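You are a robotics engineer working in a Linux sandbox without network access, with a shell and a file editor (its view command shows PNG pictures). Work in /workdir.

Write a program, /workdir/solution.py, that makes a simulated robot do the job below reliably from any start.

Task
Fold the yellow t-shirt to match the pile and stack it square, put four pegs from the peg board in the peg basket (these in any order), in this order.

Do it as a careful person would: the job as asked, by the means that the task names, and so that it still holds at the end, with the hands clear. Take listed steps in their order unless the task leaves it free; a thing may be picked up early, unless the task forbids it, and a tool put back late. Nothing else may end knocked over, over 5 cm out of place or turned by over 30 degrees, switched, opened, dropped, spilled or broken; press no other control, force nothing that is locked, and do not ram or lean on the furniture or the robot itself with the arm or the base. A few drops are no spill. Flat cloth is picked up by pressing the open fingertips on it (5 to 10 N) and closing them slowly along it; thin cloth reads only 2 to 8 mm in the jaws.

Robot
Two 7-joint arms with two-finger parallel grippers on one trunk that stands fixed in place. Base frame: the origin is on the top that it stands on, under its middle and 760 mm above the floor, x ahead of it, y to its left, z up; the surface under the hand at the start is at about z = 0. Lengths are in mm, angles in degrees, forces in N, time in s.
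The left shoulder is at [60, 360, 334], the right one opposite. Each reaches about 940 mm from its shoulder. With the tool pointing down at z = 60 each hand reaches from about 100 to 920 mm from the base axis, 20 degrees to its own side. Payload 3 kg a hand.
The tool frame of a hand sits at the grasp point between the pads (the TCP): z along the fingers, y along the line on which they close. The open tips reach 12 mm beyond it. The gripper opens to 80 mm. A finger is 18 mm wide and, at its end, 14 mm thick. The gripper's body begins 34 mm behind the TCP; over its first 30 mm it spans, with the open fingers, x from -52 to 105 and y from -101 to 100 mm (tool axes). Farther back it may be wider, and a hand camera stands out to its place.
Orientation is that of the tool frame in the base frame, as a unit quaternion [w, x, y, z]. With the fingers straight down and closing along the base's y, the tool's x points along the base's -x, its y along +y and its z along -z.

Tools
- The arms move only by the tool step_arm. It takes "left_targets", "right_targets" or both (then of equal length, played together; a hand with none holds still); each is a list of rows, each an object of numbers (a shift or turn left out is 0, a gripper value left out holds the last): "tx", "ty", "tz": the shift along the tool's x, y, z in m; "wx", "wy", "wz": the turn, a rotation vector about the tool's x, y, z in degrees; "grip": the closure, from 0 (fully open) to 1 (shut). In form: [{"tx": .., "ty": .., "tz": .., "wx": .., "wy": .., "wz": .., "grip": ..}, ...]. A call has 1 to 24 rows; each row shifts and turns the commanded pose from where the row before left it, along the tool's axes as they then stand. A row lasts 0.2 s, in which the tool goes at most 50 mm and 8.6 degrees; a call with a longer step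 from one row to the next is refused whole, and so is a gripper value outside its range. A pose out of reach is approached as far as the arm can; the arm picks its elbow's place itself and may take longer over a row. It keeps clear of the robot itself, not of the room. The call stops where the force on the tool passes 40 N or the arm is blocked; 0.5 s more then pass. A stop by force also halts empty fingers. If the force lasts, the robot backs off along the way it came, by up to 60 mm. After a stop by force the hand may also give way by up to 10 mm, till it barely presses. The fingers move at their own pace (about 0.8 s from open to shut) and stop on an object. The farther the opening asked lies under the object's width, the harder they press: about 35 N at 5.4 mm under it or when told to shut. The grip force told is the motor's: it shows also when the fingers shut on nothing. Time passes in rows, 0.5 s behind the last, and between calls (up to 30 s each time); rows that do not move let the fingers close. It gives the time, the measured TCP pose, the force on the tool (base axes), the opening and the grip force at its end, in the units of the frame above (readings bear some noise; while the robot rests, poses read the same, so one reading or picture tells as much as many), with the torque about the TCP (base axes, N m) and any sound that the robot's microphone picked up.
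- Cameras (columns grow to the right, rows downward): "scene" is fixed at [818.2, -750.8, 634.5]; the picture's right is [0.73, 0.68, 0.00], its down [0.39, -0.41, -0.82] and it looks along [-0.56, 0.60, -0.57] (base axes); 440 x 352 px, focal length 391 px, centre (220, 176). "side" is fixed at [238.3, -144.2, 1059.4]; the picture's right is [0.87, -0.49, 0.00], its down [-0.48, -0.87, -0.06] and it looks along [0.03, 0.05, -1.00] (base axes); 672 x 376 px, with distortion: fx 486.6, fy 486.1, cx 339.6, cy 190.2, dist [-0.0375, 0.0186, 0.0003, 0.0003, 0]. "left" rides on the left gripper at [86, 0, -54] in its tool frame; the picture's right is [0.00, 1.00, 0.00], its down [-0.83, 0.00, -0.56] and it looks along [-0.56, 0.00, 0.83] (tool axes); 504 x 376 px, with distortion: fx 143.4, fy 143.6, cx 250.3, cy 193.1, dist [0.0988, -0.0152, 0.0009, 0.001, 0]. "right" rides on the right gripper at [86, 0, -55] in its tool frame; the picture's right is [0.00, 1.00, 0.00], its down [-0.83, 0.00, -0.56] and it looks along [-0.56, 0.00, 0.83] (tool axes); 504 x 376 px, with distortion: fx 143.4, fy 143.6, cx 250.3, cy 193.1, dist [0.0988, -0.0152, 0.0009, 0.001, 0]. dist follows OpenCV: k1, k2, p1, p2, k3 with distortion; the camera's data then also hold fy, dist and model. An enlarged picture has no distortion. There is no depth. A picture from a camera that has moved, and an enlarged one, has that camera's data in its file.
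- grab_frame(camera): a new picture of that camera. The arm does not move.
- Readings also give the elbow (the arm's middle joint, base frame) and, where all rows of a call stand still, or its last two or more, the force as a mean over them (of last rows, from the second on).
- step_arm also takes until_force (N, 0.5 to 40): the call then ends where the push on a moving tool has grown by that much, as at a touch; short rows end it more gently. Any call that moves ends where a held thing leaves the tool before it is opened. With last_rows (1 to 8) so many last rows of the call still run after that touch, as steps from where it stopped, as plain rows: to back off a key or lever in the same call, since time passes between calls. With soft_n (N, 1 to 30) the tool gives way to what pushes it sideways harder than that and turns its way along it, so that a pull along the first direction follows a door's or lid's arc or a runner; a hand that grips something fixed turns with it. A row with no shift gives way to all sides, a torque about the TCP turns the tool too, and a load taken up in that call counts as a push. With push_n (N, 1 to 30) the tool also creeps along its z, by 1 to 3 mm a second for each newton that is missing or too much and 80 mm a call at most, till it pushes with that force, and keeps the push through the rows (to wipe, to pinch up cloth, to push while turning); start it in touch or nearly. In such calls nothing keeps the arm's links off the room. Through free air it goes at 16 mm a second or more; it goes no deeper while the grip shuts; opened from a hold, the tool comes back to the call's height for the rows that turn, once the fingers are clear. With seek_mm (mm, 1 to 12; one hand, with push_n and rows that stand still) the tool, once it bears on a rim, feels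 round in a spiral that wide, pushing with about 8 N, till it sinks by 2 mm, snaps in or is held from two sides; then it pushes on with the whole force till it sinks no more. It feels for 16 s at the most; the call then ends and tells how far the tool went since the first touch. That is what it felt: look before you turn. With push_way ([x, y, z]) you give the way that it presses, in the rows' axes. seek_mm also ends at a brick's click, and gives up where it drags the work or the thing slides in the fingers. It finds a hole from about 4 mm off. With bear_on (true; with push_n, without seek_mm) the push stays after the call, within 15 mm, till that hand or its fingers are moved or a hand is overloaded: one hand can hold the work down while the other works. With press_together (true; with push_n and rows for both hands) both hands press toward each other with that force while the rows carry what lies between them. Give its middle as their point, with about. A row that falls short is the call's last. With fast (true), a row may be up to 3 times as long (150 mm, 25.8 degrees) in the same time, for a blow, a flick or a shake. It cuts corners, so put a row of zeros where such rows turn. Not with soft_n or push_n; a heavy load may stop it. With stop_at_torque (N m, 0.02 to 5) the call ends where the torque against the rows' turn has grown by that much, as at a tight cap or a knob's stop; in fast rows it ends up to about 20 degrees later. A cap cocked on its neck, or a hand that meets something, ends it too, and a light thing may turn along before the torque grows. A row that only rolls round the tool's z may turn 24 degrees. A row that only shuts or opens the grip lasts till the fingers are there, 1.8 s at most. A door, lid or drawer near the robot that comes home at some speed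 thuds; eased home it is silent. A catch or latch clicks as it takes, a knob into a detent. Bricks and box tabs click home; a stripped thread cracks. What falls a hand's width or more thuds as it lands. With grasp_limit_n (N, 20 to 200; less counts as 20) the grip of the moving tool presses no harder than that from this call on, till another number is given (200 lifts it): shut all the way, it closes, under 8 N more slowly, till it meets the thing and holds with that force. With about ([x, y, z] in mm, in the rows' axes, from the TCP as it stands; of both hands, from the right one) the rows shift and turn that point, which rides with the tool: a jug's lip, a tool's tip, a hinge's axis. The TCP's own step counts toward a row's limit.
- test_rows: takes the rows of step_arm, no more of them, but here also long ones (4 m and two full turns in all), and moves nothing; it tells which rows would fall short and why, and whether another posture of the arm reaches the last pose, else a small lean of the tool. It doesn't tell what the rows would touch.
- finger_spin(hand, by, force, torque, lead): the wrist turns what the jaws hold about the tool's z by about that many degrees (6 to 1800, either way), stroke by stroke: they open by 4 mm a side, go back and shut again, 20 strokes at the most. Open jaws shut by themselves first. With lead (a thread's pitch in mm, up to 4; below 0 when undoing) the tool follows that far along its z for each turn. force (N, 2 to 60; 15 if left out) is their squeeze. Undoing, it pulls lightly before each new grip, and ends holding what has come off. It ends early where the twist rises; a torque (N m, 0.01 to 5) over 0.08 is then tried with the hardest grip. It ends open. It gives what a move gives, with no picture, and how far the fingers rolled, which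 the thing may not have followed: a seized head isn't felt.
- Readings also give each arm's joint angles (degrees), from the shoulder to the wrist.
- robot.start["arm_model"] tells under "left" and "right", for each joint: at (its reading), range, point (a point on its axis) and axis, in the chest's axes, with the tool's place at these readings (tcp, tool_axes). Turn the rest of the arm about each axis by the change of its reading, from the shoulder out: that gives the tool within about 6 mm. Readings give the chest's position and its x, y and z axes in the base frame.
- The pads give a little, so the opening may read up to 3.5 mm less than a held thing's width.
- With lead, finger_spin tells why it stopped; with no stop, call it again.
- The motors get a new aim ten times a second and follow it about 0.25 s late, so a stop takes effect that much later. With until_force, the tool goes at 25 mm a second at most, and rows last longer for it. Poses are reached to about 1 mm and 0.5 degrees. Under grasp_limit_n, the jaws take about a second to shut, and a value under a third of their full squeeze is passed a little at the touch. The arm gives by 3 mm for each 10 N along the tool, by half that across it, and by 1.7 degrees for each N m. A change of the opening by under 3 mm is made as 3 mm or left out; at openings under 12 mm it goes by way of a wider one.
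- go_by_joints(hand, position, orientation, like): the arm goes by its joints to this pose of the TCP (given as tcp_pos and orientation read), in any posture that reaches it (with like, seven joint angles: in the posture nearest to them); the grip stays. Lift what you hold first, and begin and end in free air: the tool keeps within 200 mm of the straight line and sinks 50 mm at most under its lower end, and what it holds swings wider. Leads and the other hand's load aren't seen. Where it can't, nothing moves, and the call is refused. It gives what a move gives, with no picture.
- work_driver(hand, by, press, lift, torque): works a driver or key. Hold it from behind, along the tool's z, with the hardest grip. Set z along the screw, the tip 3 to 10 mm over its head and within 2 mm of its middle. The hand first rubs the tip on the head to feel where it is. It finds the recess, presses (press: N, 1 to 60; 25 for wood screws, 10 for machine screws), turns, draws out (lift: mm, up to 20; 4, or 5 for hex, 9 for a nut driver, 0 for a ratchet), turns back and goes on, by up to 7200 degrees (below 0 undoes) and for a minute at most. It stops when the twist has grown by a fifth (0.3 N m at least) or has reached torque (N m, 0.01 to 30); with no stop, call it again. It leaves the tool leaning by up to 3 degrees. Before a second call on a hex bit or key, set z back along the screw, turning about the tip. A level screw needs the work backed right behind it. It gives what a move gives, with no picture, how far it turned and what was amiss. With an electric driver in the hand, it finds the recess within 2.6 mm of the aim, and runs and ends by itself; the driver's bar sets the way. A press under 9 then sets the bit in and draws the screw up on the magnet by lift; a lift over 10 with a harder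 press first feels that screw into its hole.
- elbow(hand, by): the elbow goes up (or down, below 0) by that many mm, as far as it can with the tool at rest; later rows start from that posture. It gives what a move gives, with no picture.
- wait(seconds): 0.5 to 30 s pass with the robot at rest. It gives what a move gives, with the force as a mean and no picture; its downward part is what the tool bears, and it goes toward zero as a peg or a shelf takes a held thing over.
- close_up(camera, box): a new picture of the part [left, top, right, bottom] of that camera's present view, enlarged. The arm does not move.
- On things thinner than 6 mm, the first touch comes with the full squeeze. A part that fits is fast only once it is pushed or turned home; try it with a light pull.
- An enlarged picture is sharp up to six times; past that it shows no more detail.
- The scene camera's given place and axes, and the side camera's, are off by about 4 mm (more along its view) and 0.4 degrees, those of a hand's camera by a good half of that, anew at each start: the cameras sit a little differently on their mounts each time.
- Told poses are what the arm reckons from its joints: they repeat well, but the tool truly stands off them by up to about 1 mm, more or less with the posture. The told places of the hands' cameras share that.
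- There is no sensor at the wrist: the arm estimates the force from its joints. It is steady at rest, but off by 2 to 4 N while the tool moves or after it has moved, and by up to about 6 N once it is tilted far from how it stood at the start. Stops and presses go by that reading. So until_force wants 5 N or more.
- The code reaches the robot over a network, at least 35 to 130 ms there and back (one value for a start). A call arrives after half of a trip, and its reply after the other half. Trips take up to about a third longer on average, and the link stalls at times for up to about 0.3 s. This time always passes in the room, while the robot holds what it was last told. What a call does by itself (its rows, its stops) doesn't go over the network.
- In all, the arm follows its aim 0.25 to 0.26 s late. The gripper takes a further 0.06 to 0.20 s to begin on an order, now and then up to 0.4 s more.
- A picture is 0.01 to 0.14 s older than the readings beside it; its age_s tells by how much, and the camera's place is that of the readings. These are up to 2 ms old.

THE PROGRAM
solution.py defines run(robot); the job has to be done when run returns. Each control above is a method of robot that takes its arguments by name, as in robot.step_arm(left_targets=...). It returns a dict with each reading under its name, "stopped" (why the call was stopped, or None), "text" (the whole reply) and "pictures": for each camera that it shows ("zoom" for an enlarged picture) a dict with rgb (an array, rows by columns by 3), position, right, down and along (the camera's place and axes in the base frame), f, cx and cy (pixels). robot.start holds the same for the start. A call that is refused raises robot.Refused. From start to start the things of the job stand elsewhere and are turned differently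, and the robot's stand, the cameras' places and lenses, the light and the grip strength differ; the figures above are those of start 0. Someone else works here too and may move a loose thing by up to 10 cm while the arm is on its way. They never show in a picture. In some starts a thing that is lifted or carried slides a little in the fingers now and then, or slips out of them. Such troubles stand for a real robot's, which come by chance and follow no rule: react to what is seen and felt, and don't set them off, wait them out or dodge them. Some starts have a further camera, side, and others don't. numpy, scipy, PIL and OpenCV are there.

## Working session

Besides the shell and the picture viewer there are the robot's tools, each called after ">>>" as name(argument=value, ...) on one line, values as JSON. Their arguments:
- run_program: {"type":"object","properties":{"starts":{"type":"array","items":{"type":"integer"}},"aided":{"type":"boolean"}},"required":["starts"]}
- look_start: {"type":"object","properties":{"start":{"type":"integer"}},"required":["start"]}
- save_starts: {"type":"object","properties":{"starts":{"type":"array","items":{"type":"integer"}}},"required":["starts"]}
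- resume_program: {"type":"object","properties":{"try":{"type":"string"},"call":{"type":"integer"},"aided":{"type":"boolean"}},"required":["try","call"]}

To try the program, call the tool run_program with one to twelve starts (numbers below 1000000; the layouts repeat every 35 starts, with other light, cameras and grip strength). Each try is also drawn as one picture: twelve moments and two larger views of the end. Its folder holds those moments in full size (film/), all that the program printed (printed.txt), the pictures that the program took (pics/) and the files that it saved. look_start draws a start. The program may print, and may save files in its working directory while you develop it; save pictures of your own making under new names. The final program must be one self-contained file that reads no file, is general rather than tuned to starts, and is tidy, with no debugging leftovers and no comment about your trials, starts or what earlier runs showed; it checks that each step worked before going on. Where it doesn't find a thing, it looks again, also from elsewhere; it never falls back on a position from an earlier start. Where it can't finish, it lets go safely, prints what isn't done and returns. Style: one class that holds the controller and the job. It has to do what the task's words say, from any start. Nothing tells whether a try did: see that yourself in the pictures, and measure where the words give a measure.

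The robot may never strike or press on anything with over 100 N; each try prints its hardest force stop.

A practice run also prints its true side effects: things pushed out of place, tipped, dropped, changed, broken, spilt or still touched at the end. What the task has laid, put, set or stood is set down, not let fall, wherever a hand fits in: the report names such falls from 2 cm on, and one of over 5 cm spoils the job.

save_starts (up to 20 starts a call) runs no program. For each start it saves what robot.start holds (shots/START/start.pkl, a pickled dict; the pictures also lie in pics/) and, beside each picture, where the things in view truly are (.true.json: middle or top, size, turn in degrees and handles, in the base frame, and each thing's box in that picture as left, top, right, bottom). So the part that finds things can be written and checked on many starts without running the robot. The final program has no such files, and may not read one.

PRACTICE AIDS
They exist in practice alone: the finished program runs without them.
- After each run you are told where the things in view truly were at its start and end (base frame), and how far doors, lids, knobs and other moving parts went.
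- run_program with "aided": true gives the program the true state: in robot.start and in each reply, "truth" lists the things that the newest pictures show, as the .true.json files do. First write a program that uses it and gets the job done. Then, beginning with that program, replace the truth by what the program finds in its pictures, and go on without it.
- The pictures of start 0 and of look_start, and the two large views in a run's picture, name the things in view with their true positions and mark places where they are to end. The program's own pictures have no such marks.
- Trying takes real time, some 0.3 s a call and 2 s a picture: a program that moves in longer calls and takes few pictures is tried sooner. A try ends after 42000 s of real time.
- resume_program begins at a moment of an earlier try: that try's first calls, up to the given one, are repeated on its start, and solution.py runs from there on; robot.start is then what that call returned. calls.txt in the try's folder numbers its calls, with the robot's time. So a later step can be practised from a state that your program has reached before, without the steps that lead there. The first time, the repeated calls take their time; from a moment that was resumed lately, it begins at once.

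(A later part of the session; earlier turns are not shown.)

```bash
cd /workdir; ls; cat src/a_geo.py src/b_move.py
```

```text
build.py
dev
mo.py
mo2.py
mo3.py
mont.py
ov.sh
pics
runs
shots
solution.py
src
src_013
src_014
src_015
src_016
src_017
src_018
src_019
start0
tmp
"""Folds the yellow t-shirt and stacks it on its pile, then puts the four pegs in their basket.

The shirt is shaken out and laid face down with its collar away from the robot. Its sides are folded in and its hem
is folded up. The packet is lifted by that fold and laid on the pile, which turns it over, so the collar is on top.
Everything is found in pictures of the hand cameras, redrawn as plans of the table. Units are mm and degrees.
"""
import contextlib
import itertools

import cv2
import numpy as np
from numpy.linalg import norm
from scipy import ndimage as ndi
from scipy.spatial.transform import Rotation

HANDS = ('left', 'right')
SIDE = {'left': 1.0, 'right': -1.0}
OTHER = {'left': 'right', 'right': 'left'}
SHOULDER = {'left': np.array([60.0, 360.0]), 'right': np.array([60.0, -360.0])}
SHOULDER_HEIGHT = 334
WRIST_SPAN = (233, 690)
BODY = np.array([(x, y, -34) for x in (-40, 0, 40) for y in (-100, -50, 0, 50, 100)]
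                + [(x, y, -38) for x in (75, 105) for y in (-25, 25)], float)

CELL = 2.0
ORIGIN = np.array([-40.0, -600.0])
GRID = np.dstack(np.meshgrid(ORIGIN[0] + CELL * np.arange(400), ORIGIN[1] + CELL * np.arange(600)))
X, Y = GRID[..., 0], GRID[..., 1]

SHIRT = np.array([(0, 155), (130, 155), (237, 181), (275, 210), (310, 236), (350, 185)], float)
FOLD = 92
PACKET = 226
PILE_TOP = 52
PILE_SIZE = np.array([224.0, 184.0])
BASKET_HALF = np.array([75.0, 65.0])
RIM = 50


def unit(v):
    return np.asarray(v, float) / max(norm(v), 1e-9)


def heading(deg):
    return np.array([np.cos(np.radians(deg)), np.sin(np.radians(deg))])


def axes(deg):
    return np.array([heading(deg), heading(deg + 90)])


def angle(v):
    return float(np.degrees(np.arctan2(v[1], v[0])))


def wrap(deg, near=0.0, period=360):
    return near + (deg - near + period / 2) % period - period / 2


def at(xy, z):
    return np.array([xy[0], xy[1], z], float)


def box(middle, half_x, half_y):
    return [at(np.add(middle, (x, y)), 0) for x in (-half_x, half_x) for y in (-half_y, half_y)]


def attitude(yaw, lean):
    """Tool axes for fingers that point down, turned by yaw and leaning toward the level vector lean."""
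    turn = Rotation.from_rotvec([lean[1], -lean[0], 0], degrees=True) * Rotation.from_euler('z', yaw, degrees=True)
    return turn.as_matrix() @ np.diag([-1.0, 1.0, -1.0])


def strain(hand, pos, lean):
    """By how much a pose puts the wrist too near to its shoulder or too far from it."""
    fingers = attitude(0, lean)[:, 2]
    flange = np.asarray(pos, float) - at(SHOULDER[hand], SHOULDER_HEIGHT) - 207 * fingers
    level = at(flange, 0)
    span = norm(flange - 88 * unit(level - fingers * (level @ fingers)))
    return max(WRIST_SPAN[0] - span, span - WRIST_SPAN[1], 0)


def off_stand(hand, pos, yaw, lean):
    """How far a gripper's body at a pose stays from the axis of that hand's arm stand."""
    return norm((pos + BODY @ attitude(yaw, lean).T)[:, :2] - SHOULDER[hand], axis=1).min()


def reachable(hand, pos, lean=(0, 0), way=None):
    """The lean nearest to the given one, changed along way, with which the arm reaches pos."""
    way = unit(pos[:2] - SHOULDER[hand]) if way is None else way
    leans = [np.asarray(lean, float) + k * way for k in sorted(range(-40, 41), key=abs)]
    easy = next((tried for tried in leans if strain(hand, pos, tried) == 0), None)
    return min(leans, key=lambda tried: strain(hand, pos, tried)) if easy is None else easy


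def project(pic, points):
    d = np.asarray(points, float) - pic['position']
    depth = d @ pic['along']
    depth = np.where(depth > 1.0, depth, np.nan)
    x, y = d @ pic['right'] / depth, d @ pic['down'] / depth
    if pic.get('dist') is not None:
        k1, k2, _, _, k3 = pic['dist']
        r = np.minimum(x * x + y * y, 4.5)
        x, y = np.array([x, y]) * (1 + r * (k1 + r * (k2 + r * k3)))
    return np.stack([pic['cx'] + pic['f'] * x, pic['cy'] + pic.get('fy', pic['f']) * y], -1)


def flatten(pic, z, grid=GRID):
    """A picture redrawn as a plan of the level z, and which of the plan's cells it shows."""
    uv = project(pic, np.dstack([grid, np.full(grid.shape[:2], float(z))]))
    u, v = np.moveaxis(np.nan_to_num(uv, nan=-9.0).astype(np.float32) - 0.5, 2, 0)
    height, width = pic['rgb'].shape[:2]
    seen = (u >= 0) & (u <= width - 1) & (v >= 0) & (v <= height - 1)
    return cv2.remap(pic['rgb'], u.copy(), v.copy(), cv2.INTER_LINEAR).astype(np.float32), seen


def tones(image, seen):
    """The warm cells (wood and the shirt), the blue ones, and of the warm ones the yellow and the red."""
    bright = image.max(2)
    table = np.median(image[seen & (bright <= np.percentile(bright[seen], 25))], 0) + 8
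    balanced, level = image / (table / table.mean()) ** 0.7, table.mean() - 8
    r, g, b = np.moveaxis(cv2.GaussianBlur(balanced, (0, 0), 0.6), 2, 0)
    warm = seen & (r - b > 0.36 * r) & (r - b > 0.3 * level + 8)
    blue = seen & (b - r > 0.22 * b) & (b > 1.3 * level + 10)
    tint = np.log(cv2.GaussianBlur(balanced, (0, 0), 1.0) + 4) @ (-1.4, 2.4, -1)
    return warm & (r - b > 0.45 * level + 8), blue, warm & (tint > 0.28), warm & (tint < -0.4)


def disc(mm):
    n = 2 * int(round(mm / CELL)) + 1
    return cv2.getStructuringElement(cv2.MORPH_ELLIPSE, (n, n))


def grow(mask, *steps):
    for mm in steps:
        mask = (cv2.dilate if mm > 0 else cv2.erode)(mask.astype(np.uint8), disc(abs(mm))) > 0
    return mask


def area(mask):
    return float(mask.sum()) * CELL ** 2


def parts(mask, least):
    """The connected parts of a mask that have at least that area, the largest first."""
    labels, n = ndi.label(mask)
    sizes = np.bincount(labels.ravel(), minlength=n + 1)[1:] * CELL ** 2
    return [ndi.binary_fill_holes(labels == i + 1) for i in np.argsort(-sizes) if sizes[i] >= least]


def sample(plan, points):
    cells = (np.asarray(points, float) - ORIGIN) / CELL
    values = ndi.map_coordinates(plan.astype(np.float32), cells.reshape(-1, 2).T[::-1], order=1)
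    return values.reshape(cells.shape[:-1])


def window(mask, origin, direction, lengths, widths):
    """A mask sampled in a turned frame: one row for each length along the direction, one column for each width."""
    return sample(mask, origin + np.dstack(np.meshgrid(lengths, widths, indexing='ij')) @ axes(direction)) > 0.5


def side_edge(mask, origin, direction, side, lengths):
    """How far a shape reaches to the left (1) or right (-1) of a line, at each length along it."""
    widths = np.arange(0, 180, CELL)
    return (window(mask, origin, direction, lengths, side * widths) * widths).max(1)


def outline(mask):
    rings = cv2.findContours(mask.astype(np.uint8), cv2.RETR_EXTERNAL, cv2.CHAIN_APPROX_NONE)[0]
    return max(rings, key=len)[:, 0] * CELL + ORIGIN


def inward(mask, tip, depth):
    points = GRID[mask]
    return tip + depth * unit(points[norm(points - tip, axis=1) < 42].mean(0) - tip)


def corners(mask, bluntest=0.43, radius=30):
    """Convex corners of a shape, each with the share of a disc round it that the shape fills."""
    ring, kernel = outline(mask), disc(radius).astype(np.float32)
    filled = sample(cv2.filter2D(mask.astype(np.float32), -1, kernel / kernel.sum()), ring)
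    found = []
    for i in np.argsort(filled):
        if filled[i] < bluntest and filled[i] <= filled[norm(ring - ring[i], axis=1) < radius].min():
            if all(norm(ring[i] - tip) > radius for tip, _ in found):
                found.append((ring[i], filled[i]))
    return found


def rectangle(mask, near, span):
    """Middle, direction and size of the rectangle that a shape's sides follow."""
    points, ring, fits = GRID[mask], outline(mask), []
    for direction in near + np.arange(-span, span + 0.1, 0.5):
        low, high = np.percentile(points @ axes(direction).T, [5, 95], axis=0)
        middle, half = (low + high) / 2, (high - low) / 1.8
        miss = np.minimum(abs((abs(ring @ axes(direction).T - middle) - half).max(1)), 10).mean()
        fits.append((miss, middle @ axes(direction), direction, 2 * half))
    return min(fits, key=lambda fit: fit[0])[1:]


def find_cloth(yellow, red):
    """The largest yellow thing, with its red print, or None."""
    found = parts(grow(yellow | grow(red, -2, 8, -6), 4, -4, -4, 6), 8000)
    return next((part for part in found if area(part & yellow) > 0.5 * area(part)), None)


def suits_both_hands(between):
    """Whether the two hands can take spots that lie so far from each other."""
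    distance = norm(between, axis=-1)
    return (distance > np.where(abs(between[..., 1]) > 115, 160, 198)) & (distance < 480)


def way_in(mask, p, q):
    """The direction in which a shape lies, square to the line between two points of its outline."""
    way = angle(p - q) + 90
    return way + 180 * ((GRID[mask].mean(0) - p) @ heading(way) < 0)


def straight_ends(mask):
    """Pairs of corners that could end the hem: how unlike it they are, the corners, the way into the shirt."""
    for (p, sharp_p), (q, sharp_q) in itertools.combinations(corners(mask, 0.46), 2):
        half, middle, way = norm(p - q) / 2, (p + q) / 2, way_in(mask, p, q)
        if not 108 < half < 168:
            continue
        inside = window(mask, middle, way, np.arange(14, 130, 8), np.linspace(14 - half, half - 14, 20)).mean()
        before = window(mask, middle, way, np.arange(-60, -22, 6), np.linspace(-half, half, 20)).mean()
        beside = max(window(mask, middle, way, np.arange(0, 130, 8), side * np.arange(175, 215, 5)).mean()
                     for side in (-1, 1))
        unlike = 1 - inside + before + beside + max(sharp_p + sharp_q - 0.6, 0) + abs(2 * half - 295) / 500
        yield unlike, p, q, way


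def pattern(mask, hem, way):
    """A spread shirt's hem middle, axis and size, and how badly its far end fits a collar between shoulders."""
    lengths, widths = np.arange(-40, 480, CELL), np.arange(-260, 261, CELL)
    trunk = np.arange(30, 201, CELL)
    for _ in range(2):
        rows = window(mask, hem, way, trunk, widths)
        low, high = widths[rows.argmax(1)], widths[::-1][rows[:, ::-1].argmax(1)]
        slope, shift = np.polyfit(trunk, (low + high) / 2, 1)
        hem, way = hem + shift * heading(way + 90), way + np.degrees(np.arctan(slope))
    shape = window(mask, hem, way, lengths, widths)
    near, far = lengths[shape.argmax(0)], lengths[::-1][shape[::-1].argmax(0)] * shape.any(0)
    fits = []
    for shift, tilt in itertools.product(range(-50, 51, 2), np.arange(-0.15, 0.16, 0.05)):
        span = abs(widths - shift) < 100
        u = widths[span] - shift
        rest = far[span] - tilt * u - np.interp(abs(u), [0, 25, 46, 60, 100], [0, 1, 9, -3, -17])
        fits.append((np.minimum(abs(rest - np.median(rest)), 15).mean() + 3 * abs(tilt), np.median(rest), shift))
    misfit, length, shift = min(fits)
    hem, neck = hem + np.median(near[abs(widths) < 110]) * heading(way), hem + (length, shift) @ axes(way)
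    return dict(hem=hem, way=angle(neck - hem), length=norm(neck - hem), width=np.median(high - low), skew=shift,
                misfit=misfit)


def patch(middle, radius, step):
    ticks = np.arange(-radius, radius + step / 2, step)
    return np.dstack(np.meshgrid(middle[0] + ticks, middle[1] + ticks))


def find_basket(pic, near, radius, directions, edge):
    """Middle and long direction of the basket's rim, or None."""
    grid, eye = patch(near, radius + 100, CELL), pic['position']
    image, seen = flatten(pic, RIM, grid)
    on_table = eye[0] + (grid[..., 0] - eye[0]) * eye[2] / (eye[2] - RIM) < edge - 7
    woven = np.where(seen & on_table, tones(image, seen)[0] * 2.0 - 1, 0).astype(np.float32)
    fits = []
    for direction in directions:
        out = norm(np.maximum(abs(patch((0, 0), 110, CELL) @ axes(direction).T) - (BASKET_HALF - 20), 0), axis=2) - 20
        zones = (0.5, out < 0), (1, abs(out + 4) < 4), (-1, abs(out - 4) < 4)
        kernel = sum(weight * zone / zone.sum() for weight, zone in zones).astype(np.float32)
        score = cv2.filter2D(woven, -1, kernel, borderType=cv2.BORDER_CONSTANT)
        score[norm(grid - near, axis=2) > radius] = 0
        cell = np.unravel_index(score.argmax(), score.shape)
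        fits.append((score[cell], grid[cell], direction))
    score, middle, direction = max(fits, key=lambda fit: fit[0])
    return (middle, direction) if score > 1.2 else None


def finger_room(spot, yaw, gap, pegs):
    """How far the open fingers at a spot stay from the pegs."""
    tips = spot + [(x, side * (gap / 2 + y)) for x in (-9, 0, 9) for y in (0, 7, 14) for side in (-1, 1)] @ axes(yaw)
    return min(((abs((tips - middle) @ axes(way).T) - (44, 8)).max(1).min() for _, middle, way in pegs), default=99)


def find_pegs(pic, grid, free, directions):
    """Pale, slotted bars of a peg's size on the free cells of a plan: (score, middle, direction), the clearest first."""
    step = grid[0, 1, 0] - grid[0, 0, 0]
    image, seen = flatten(pic, 24, grid)
    if not (seen & free).any():
        return []
    warm, _, yellow, _ = tones(image, seen)
    free = free & seen & ~grow(yellow, -8, 12)
    red, green, blue = np.moveaxis(np.log(image + 4), 2, 0)
    table = seen & (red <= np.percentile(red[seen], 20))
    chroma = green - blue - min(np.median((green - blue)[table]), 0.1)
    wood = free & (warm | (chroma > 0.2) & (red > np.median(red[table]) + 0.5))
    if wood.sum() * step ** 2 < 400:
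        return []
    tint = np.clip(chroma / np.median(chroma[wood]) * 5 - 1.2, 0, 1) * free
    ground = np.median(blue[wood] if wood.sum() * step ** 2 > 7000 else blue[seen & free])
    pale = cv2.morphologyEx(np.clip(blue - ground, 0, 0.55) * tint, cv2.MORPH_CLOSE, disc(4 * CELL / step))
    lit = np.clip(red - np.median(red[wood]) + 0.6, 0, 0.7) * tint

    def mean(plan, length, width):
        inside = np.minimum(frame - (length[0], width[0]), (length[1], width[1]) - frame)
        kernel = np.clip(inside / step + 0.5, 0, 1).prod(2).astype(np.float32)
        return cv2.filter2D(plan.astype(np.float32), -1, kernel / kernel.sum(), borderType=cv2.BORDER_CONSTANT)

    def slot(end):
        lengths = [np.sort(end * np.array(part)) for part in ((-4, 14), (14, 32), (-22, -8))]
        *dark, body = (mean(lit, length, (-1.5, 1.5)) for length in lengths)
        prongs = [mean(lit, length, side) - middle for length, middle in zip(lengths, dark) for side in ((-7, -3), (3, 7))]
        return np.clip(np.min([body - dark[0], *prongs], 0), 0, None)

    scores = []
    for direction in directions:
        frame = patch((0, 0), 60, step) @ axes(direction).T
        steps = [mean(pale, third, (-7, 7)) - np.maximum(mean(pale, third, (-18, -11)), mean(pale, third, (11, 18)))
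                 for third in ((-42, -14), (-14, 14), (14, 42))]
        steps += [mean(pale, end, (-7, 7)) - mean(pale, past, (-7, 7))
                  for end, past in (((30, 42), (47, 56)), ((-42, -30), (-56, -47)))]
        scores.append(0.6 * np.mean(steps, 0) + 0.4 * np.min(steps, 0) + np.maximum(slot(1), slot(-1)))
    best, turn, found = np.max(scores, 0), np.argmax(scores, 0), []
    while best.max() > 0.2:
        cell = np.unravel_index(best.argmax(), best.shape)
        found.append((best[cell], grid[cell], directions[turn[cell]]))
        best[(abs((grid - grid[cell]) @ axes(found[-1][2]).T) < (60, 20)).all(2)] = 0
    return found
class Job:
    """The controller of the two arms, and the job that they do. A step that fails raises RuntimeError."""

    def __init__(self, robot):
        self.robot = robot
        self.pose, self.yaw, self.lean = {}, {}, {}
        self.shut = dict.fromkeys(HANDS, False)
        self.read(robot.start)
        self.edge = self.things = self.room = self.lane = self.red = self.leaf = self.shading = self.basket = None
        self.mid = self.toe = 0.0
        self.ends, self.last, self.newer, self.ease = None, [], 0, 0
        self.shunned, self.missed = [], []

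    # Moving the arms

    def read(self, reply):
        self.reading = reply
        for hand in HANDS:
            frame = Rotation.from_quat(np.roll(reply[hand + '_orientation'], -1)).as_matrix()
            self.pose[hand] = np.array(reply[hand + '_tcp_pos'], float), frame
            self.lean[hand] = unit(frame[:2, 2]) * np.degrees(np.arccos(np.clip(-frame[2, 2], -1, 1)))
            closing = frame[:, 1] @ attitude(0, self.lean[hand])
            self.yaw[hand] = wrap(angle([closing[1], closing[0]]), -SIDE[hand] * 90)

    def tcp(self, hand):
        return self.pose[hand][0]

    def opening(self, hand):
        return self.reading[hand + '_gripper_width']

    def holds(self, hand):
        return self.shut[hand] and 0.5 < self.opening(hand) < 24 and self.reading[hand + '_grip_force'] > 2

    def play(self, tracks, **options):
        """Runs rows of (position, tool axes, opening) for each hand. Tells whether a wanted touch ended them."""
        for first in range(0, max(map(len, tracks.values())), 24):
            call, goals = dict(options), {}
            for hand, track in tracks.items():
                pos, frame = self.pose[hand]
                rows = call[hand + '_targets'] = []
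                for next_pos, next_frame, gap in track[first:first + 24]:
                    shift = (next_pos - pos) @ frame / 1000
                    turn = Rotation.from_matrix(frame.T @ next_frame).as_rotvec(degrees=True)
                    if norm(shift) > 0.049 or norm(turn) > 8.4:
                        call['fast'] = True
                    rows.append(dict(zip(('tx', 'ty', 'tz', 'wx', 'wy', 'wz'), np.r_[shift, turn].round(7).tolist())))
                    if gap is not None:
                        rows[-1]['grip'], self.shut[hand] = 1 - gap / 80, gap < 2
                    pos, frame = next_pos, next_frame
                goals[hand] = pos
            try:
                self.read(self.robot.step_arm(**call))
            except self.robot.Refused as refusal:
                raise RuntimeError(refusal) from None
            self.note('step', {k: v for k, v in call.items() if 'targets' not in k}, len(rows), goals)
            stopped = self.reading['stopped']
            if stopped and 'until_force' in options and 'the force on the tool' in stopped:
                return True
            if stopped:
                raise RuntimeError(stopped)
            if 'push_n' not in options and any(norm(self.tcp(hand) - goals[hand]) > 15 for hand in tracks):
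                raise RuntimeError('an arm fell short of its goal')
        return False

    def go(self, *legs, **options):
        """Runs straight legs, each {hand: dict(pos, yaw, lean, gap), 'speed': mm/s, 'rows': the fewest rows}."""
        tracks = {hand: [] for hand in HANDS if any(hand in leg for leg in legs)}
        now = {hand: np.r_[self.tcp(hand), self.yaw[hand], self.lean[hand]] for hand in tracks}
        for leg in legs:
            goals, rows = dict(now), leg.get('rows', 1)
            for hand in tracks:
                goal = leg.get(hand, {})
                if 'pos' in goal:
                    lean = reachable(hand, goal['pos'], goal.get('lean', (0, 0)))
                    goals[hand] = np.r_[goal['pos'], goal.get('yaw', now[hand][3]), lean]
                step = goals[hand] - now[hand]
                rows = max(rows, int(np.ceil(max(norm(step[:3]) / (0.2 * leg.get('speed', 450)), norm(step[3:]) / 17))))
            for hand, track in tracks.items():
                for row in np.linspace(now[hand], goals[hand], rows + 1)[1:]:
                    lean = reachable(hand, row[:3], row[4:]) if (goals[hand] != now[hand]).any() else row[4:]
                    track.append((row[:3], attitude(row[3], lean), leg.get(hand, {}).get('gap')))
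            now = goals
        return self.play(tracks, **options)

    def shifted(self, hands, by, speed):
        return dict({hand: dict(pos=self.tcp(hand) + by, lean=self.lean[hand]) for hand in hands}, speed=speed)

    def set_jaws(self, hands, gap):
        self.go({hand: dict(gap=gap) for hand in hands})

    def feel(self, leg):
        """Lowers the hands along a slow leg until a touch is felt twice at one height, or to the leg's end."""
        hands, last = [hand for hand in HANDS if hand in leg], np.inf
        for _ in range(5):
            if not self.go(leg, until_force=5):
                return
            height = self.tcp(hands[0])[2]
            if last - height < 2.5:
                break
            last = height
            self.go(self.shifted(hands, (0, 0, 3), 50))
        self.go(self.shifted(hands, (0, 0, 1), 50))

    def repose(self, hand, pos, yaw, lean=(0, 0), gap=None):
        """Goes to a pose by the joints, ending with the elbow upright."""
        bearing = angle(pos[:2] - SHOULDER[hand])
        like = np.array([-SIDE[hand] * bearing, 15, 0, 125, 0, 50, SIDE[hand] * (yaw - bearing)])
        turn = np.roll(Rotation.from_matrix(attitude(yaw, reachable(hand, pos, lean))).as_quat(), 1)
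        try:
            self.read(self.robot.go_by_joints(hand=hand, position=np.asarray(pos, float).tolist(),
                                              orientation=turn.tolist(), like=like.tolist()))
            self.note('step', 'joints', hand, {hand: pos})
        except self.robot.Refused:
            self.note('refused', hand, pos)
            return
        if gap is not None and abs(self.opening(hand) - gap) > 3:
            self.set_jaws([hand], gap)

    def travel(self, *legs, twist=75):
        """Moves empty hands through free air, and mends the posture of an arm that has twisted on the way."""
        goals = {hand: legs[-1][hand] for hand in HANDS if hand in legs[-1]}
        try:
            self.go(*legs)
        except RuntimeError:
            if self.reading['stopped']:
                raise
        for _ in range(2):
            for hand, goal in goals.items():
                joints = self.reading[hand + '_joint angles']
                if norm(self.tcp(hand) - goal['pos']) > 15 or abs(joints[2]) > twist or abs(joints[4]) > 75:
                    self.repose(hand, **goal)
            if all(norm(self.tcp(hand) - goal['pos']) <= 15 for hand, goal in goals.items()):
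                return
        raise RuntimeError('a hand cannot get to its place')

    @staticmethod
    def above(hand, spot, z=140):
        """A place over a spot, moved away from the hand's shoulder where the arm would be cramped."""
        least = SHOULDER[hand][0] + np.sqrt(max(335 ** 2 - (spot[1] - SHOULDER[hand][1]) ** 2, 0))
        return np.array([np.clip(least, spot[0], spot[0] + 80), spot[1], z])

    @staticmethod
    def parked(hand):
        return dict(pos=np.array([400, SIDE[hand] * 400, 340]), yaw=-SIDE[hand] * 80, gap=40)

    def clear(self, **goals):
        """Lifts the hands off the work and takes them to their goals; a hand without a goal is parked."""
        goals = {hand: goals.get(hand, self.parked(hand)) for hand in HANDS}
        if all(norm(self.tcp(hand) - goal['pos']) < 10 for hand, goal in goals.items()):
            return
        low, legs = [hand for hand in HANDS if self.tcp(hand)[2] < 135], []
        if low:
            legs = [self.shifted(low, (0, 0, 35), 200), {h: dict(pos=self.above(h, self.tcp(h), 180)) for h in low}]
        if self.tcp('left')[1] - self.tcp('right')[1] < 140 or self.tcp('right')[1] > 0:
            apart = {h: np.clip(self.tcp(h) * (1, SIDE[h], 1), (290, 170, 280), (500, 900, 900)) for h in HANDS}
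            legs.append({hand: dict(pos=pos * (1, SIDE[hand], 1)) for hand, pos in apart.items()})
        self.travel(*legs, goals)

    # Looking

    def photo(self, hand, points):
        """An enlarged picture of the part of a hand camera's view that holds the points, without the fingers."""
        pos, frame = self.pose[hand]
        camera = dict(self.robot.start['pictures'][hand], position=pos + frame @ (86, 0, -54.5), right=frame[:, 1],
                      down=frame @ (-0.827, 0, -0.562), along=frame @ (-0.562, 0, 0.827))
        pixels = project(camera, points)
        low = np.clip(np.nanmin(pixels, 0), 2, (440, 160))
        high = np.clip(np.nanmax(pixels, 0), low + 40, (502, 230))
        reply = self.robot.close_up(camera=hand, box=np.r_[low, high].astype(int).tolist())
        self.saw(reply)
        return reply['pictures']['zoom']

    def overhead(self, middle, z, half_x, half_y):
        """A picture taken straight above a place by the left hand, with the right hand out of the way."""
        self.clear(left=dict(pos=at(np.subtract(middle, (20, 10)), z), yaw=-90, lean=(0, 15), gap=40))
        return self.photo('left', box(middle, half_x, half_y))

    def map_things(self, things):
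        """Notes what stands on the table besides the shirt, the room round it, and the free lane in the middle."""
        self.things = np.any([*parts(things & (X > 150) & (X < self.edge - 12), 400), np.zeros_like(things)], 0)
        self.room = CELL * (ndi.distance_transform_edt(~self.things) - ndi.distance_transform_edt(self.things))
        sides = Y[self.things & (X > 350)]
        self.lane = sides[sides < self.mid].max(initial=-300), sides[sides > self.mid].min(initial=300)
        self.mid = np.clip(np.mean(self.lane), -100, 100)

    def survey(self):
        """Finds the table's far edge and the things round the crumpled shirt."""
        for middle in (360, 0), (420, -60), (400, 80):
            image, seen = flatten(self.overhead(middle, 560, 300, 480), 5)
            warm, blue, yellow, red = tones(image, seen)
            heap = find_cloth(yellow, red)
            if heap is not None:
                rest = grow(warm | blue, 2, -2) & ~grow(heap, 22)
                rim = rest & (abs(Y) < 100) & (X > 480)
                if area(rim) > 800:
                    self.edge = np.median(X[rim])
                    self.map_things(rest)
                    self.note('edge', self.edge, 'lane', *self.lane)
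                    self.keep('survey', image=image, mask=self.things)
                    return
        raise RuntimeError('the shirt and the edge of the table are not found')

    def look(self, z=6):
        """The shirt's outline on the table. Also notes its print, its shading, and where the other things stand now."""
        for middle, width in ((360, self.mid), 320), ((360, self.mid), 520), ((400, 220), 420), ((400, -160), 420):
            pic = self.overhead(middle, 560, 300, width)
            image, seen = flatten(pic, z)
            warm, blue, yellow, red = tones(image, seen)
            cloth = find_cloth(yellow & (X < self.edge + 30), red)
            if cloth is not None and (width > 400 or seen[grow(cloth, 6)].all()):
                self.map_things(np.where(seen & ~grow(cloth, 12), grow(warm | blue, -2, 2), self.things))
                self.red = grow(cloth, -4) & red
                self.leaf = grow(cloth, -6) & grow(self.red, 30) & (image[..., 1] > image[..., 0])
                self.shading = ndi.gaussian_gradient_magnitude(np.log(image[..., 1] + 4), 1.5)
                self.show(pic, image, cloth)
                return cloth
        raise RuntimeError('the shirt is not found')

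    def find_pile(self):
        """Middle and direction of the folded shirts."""
        near = np.array([390.0, 320.0])
        for shift in (0, 0), (0, 0), (60, -90), (40, 90):
            pic = self.overhead(near + shift, 480, 230, 230)
            image, seen = flatten(pic, PILE_TOP - 4)
            piles = parts(grow(tones(image, seen)[1] & (X < self.edge), 2, -6, 4), 15000)
            if piles:
                pile = min(piles, key=lambda part: norm(GRID[part].mean(0) - near))
                near, way, size = rectangle(pile, 0, 44)
                self.note('pile', near, way, size, self.thing('folded blue'))
                self.keep('pile', pic, image, pile)
                if seen[grow(pile, 6)].all() and abs(size - PILE_SIZE + 18).max() < 25:
                    return near - 3 * heading(way), way
        raise RuntimeError('the pile is not found')
```

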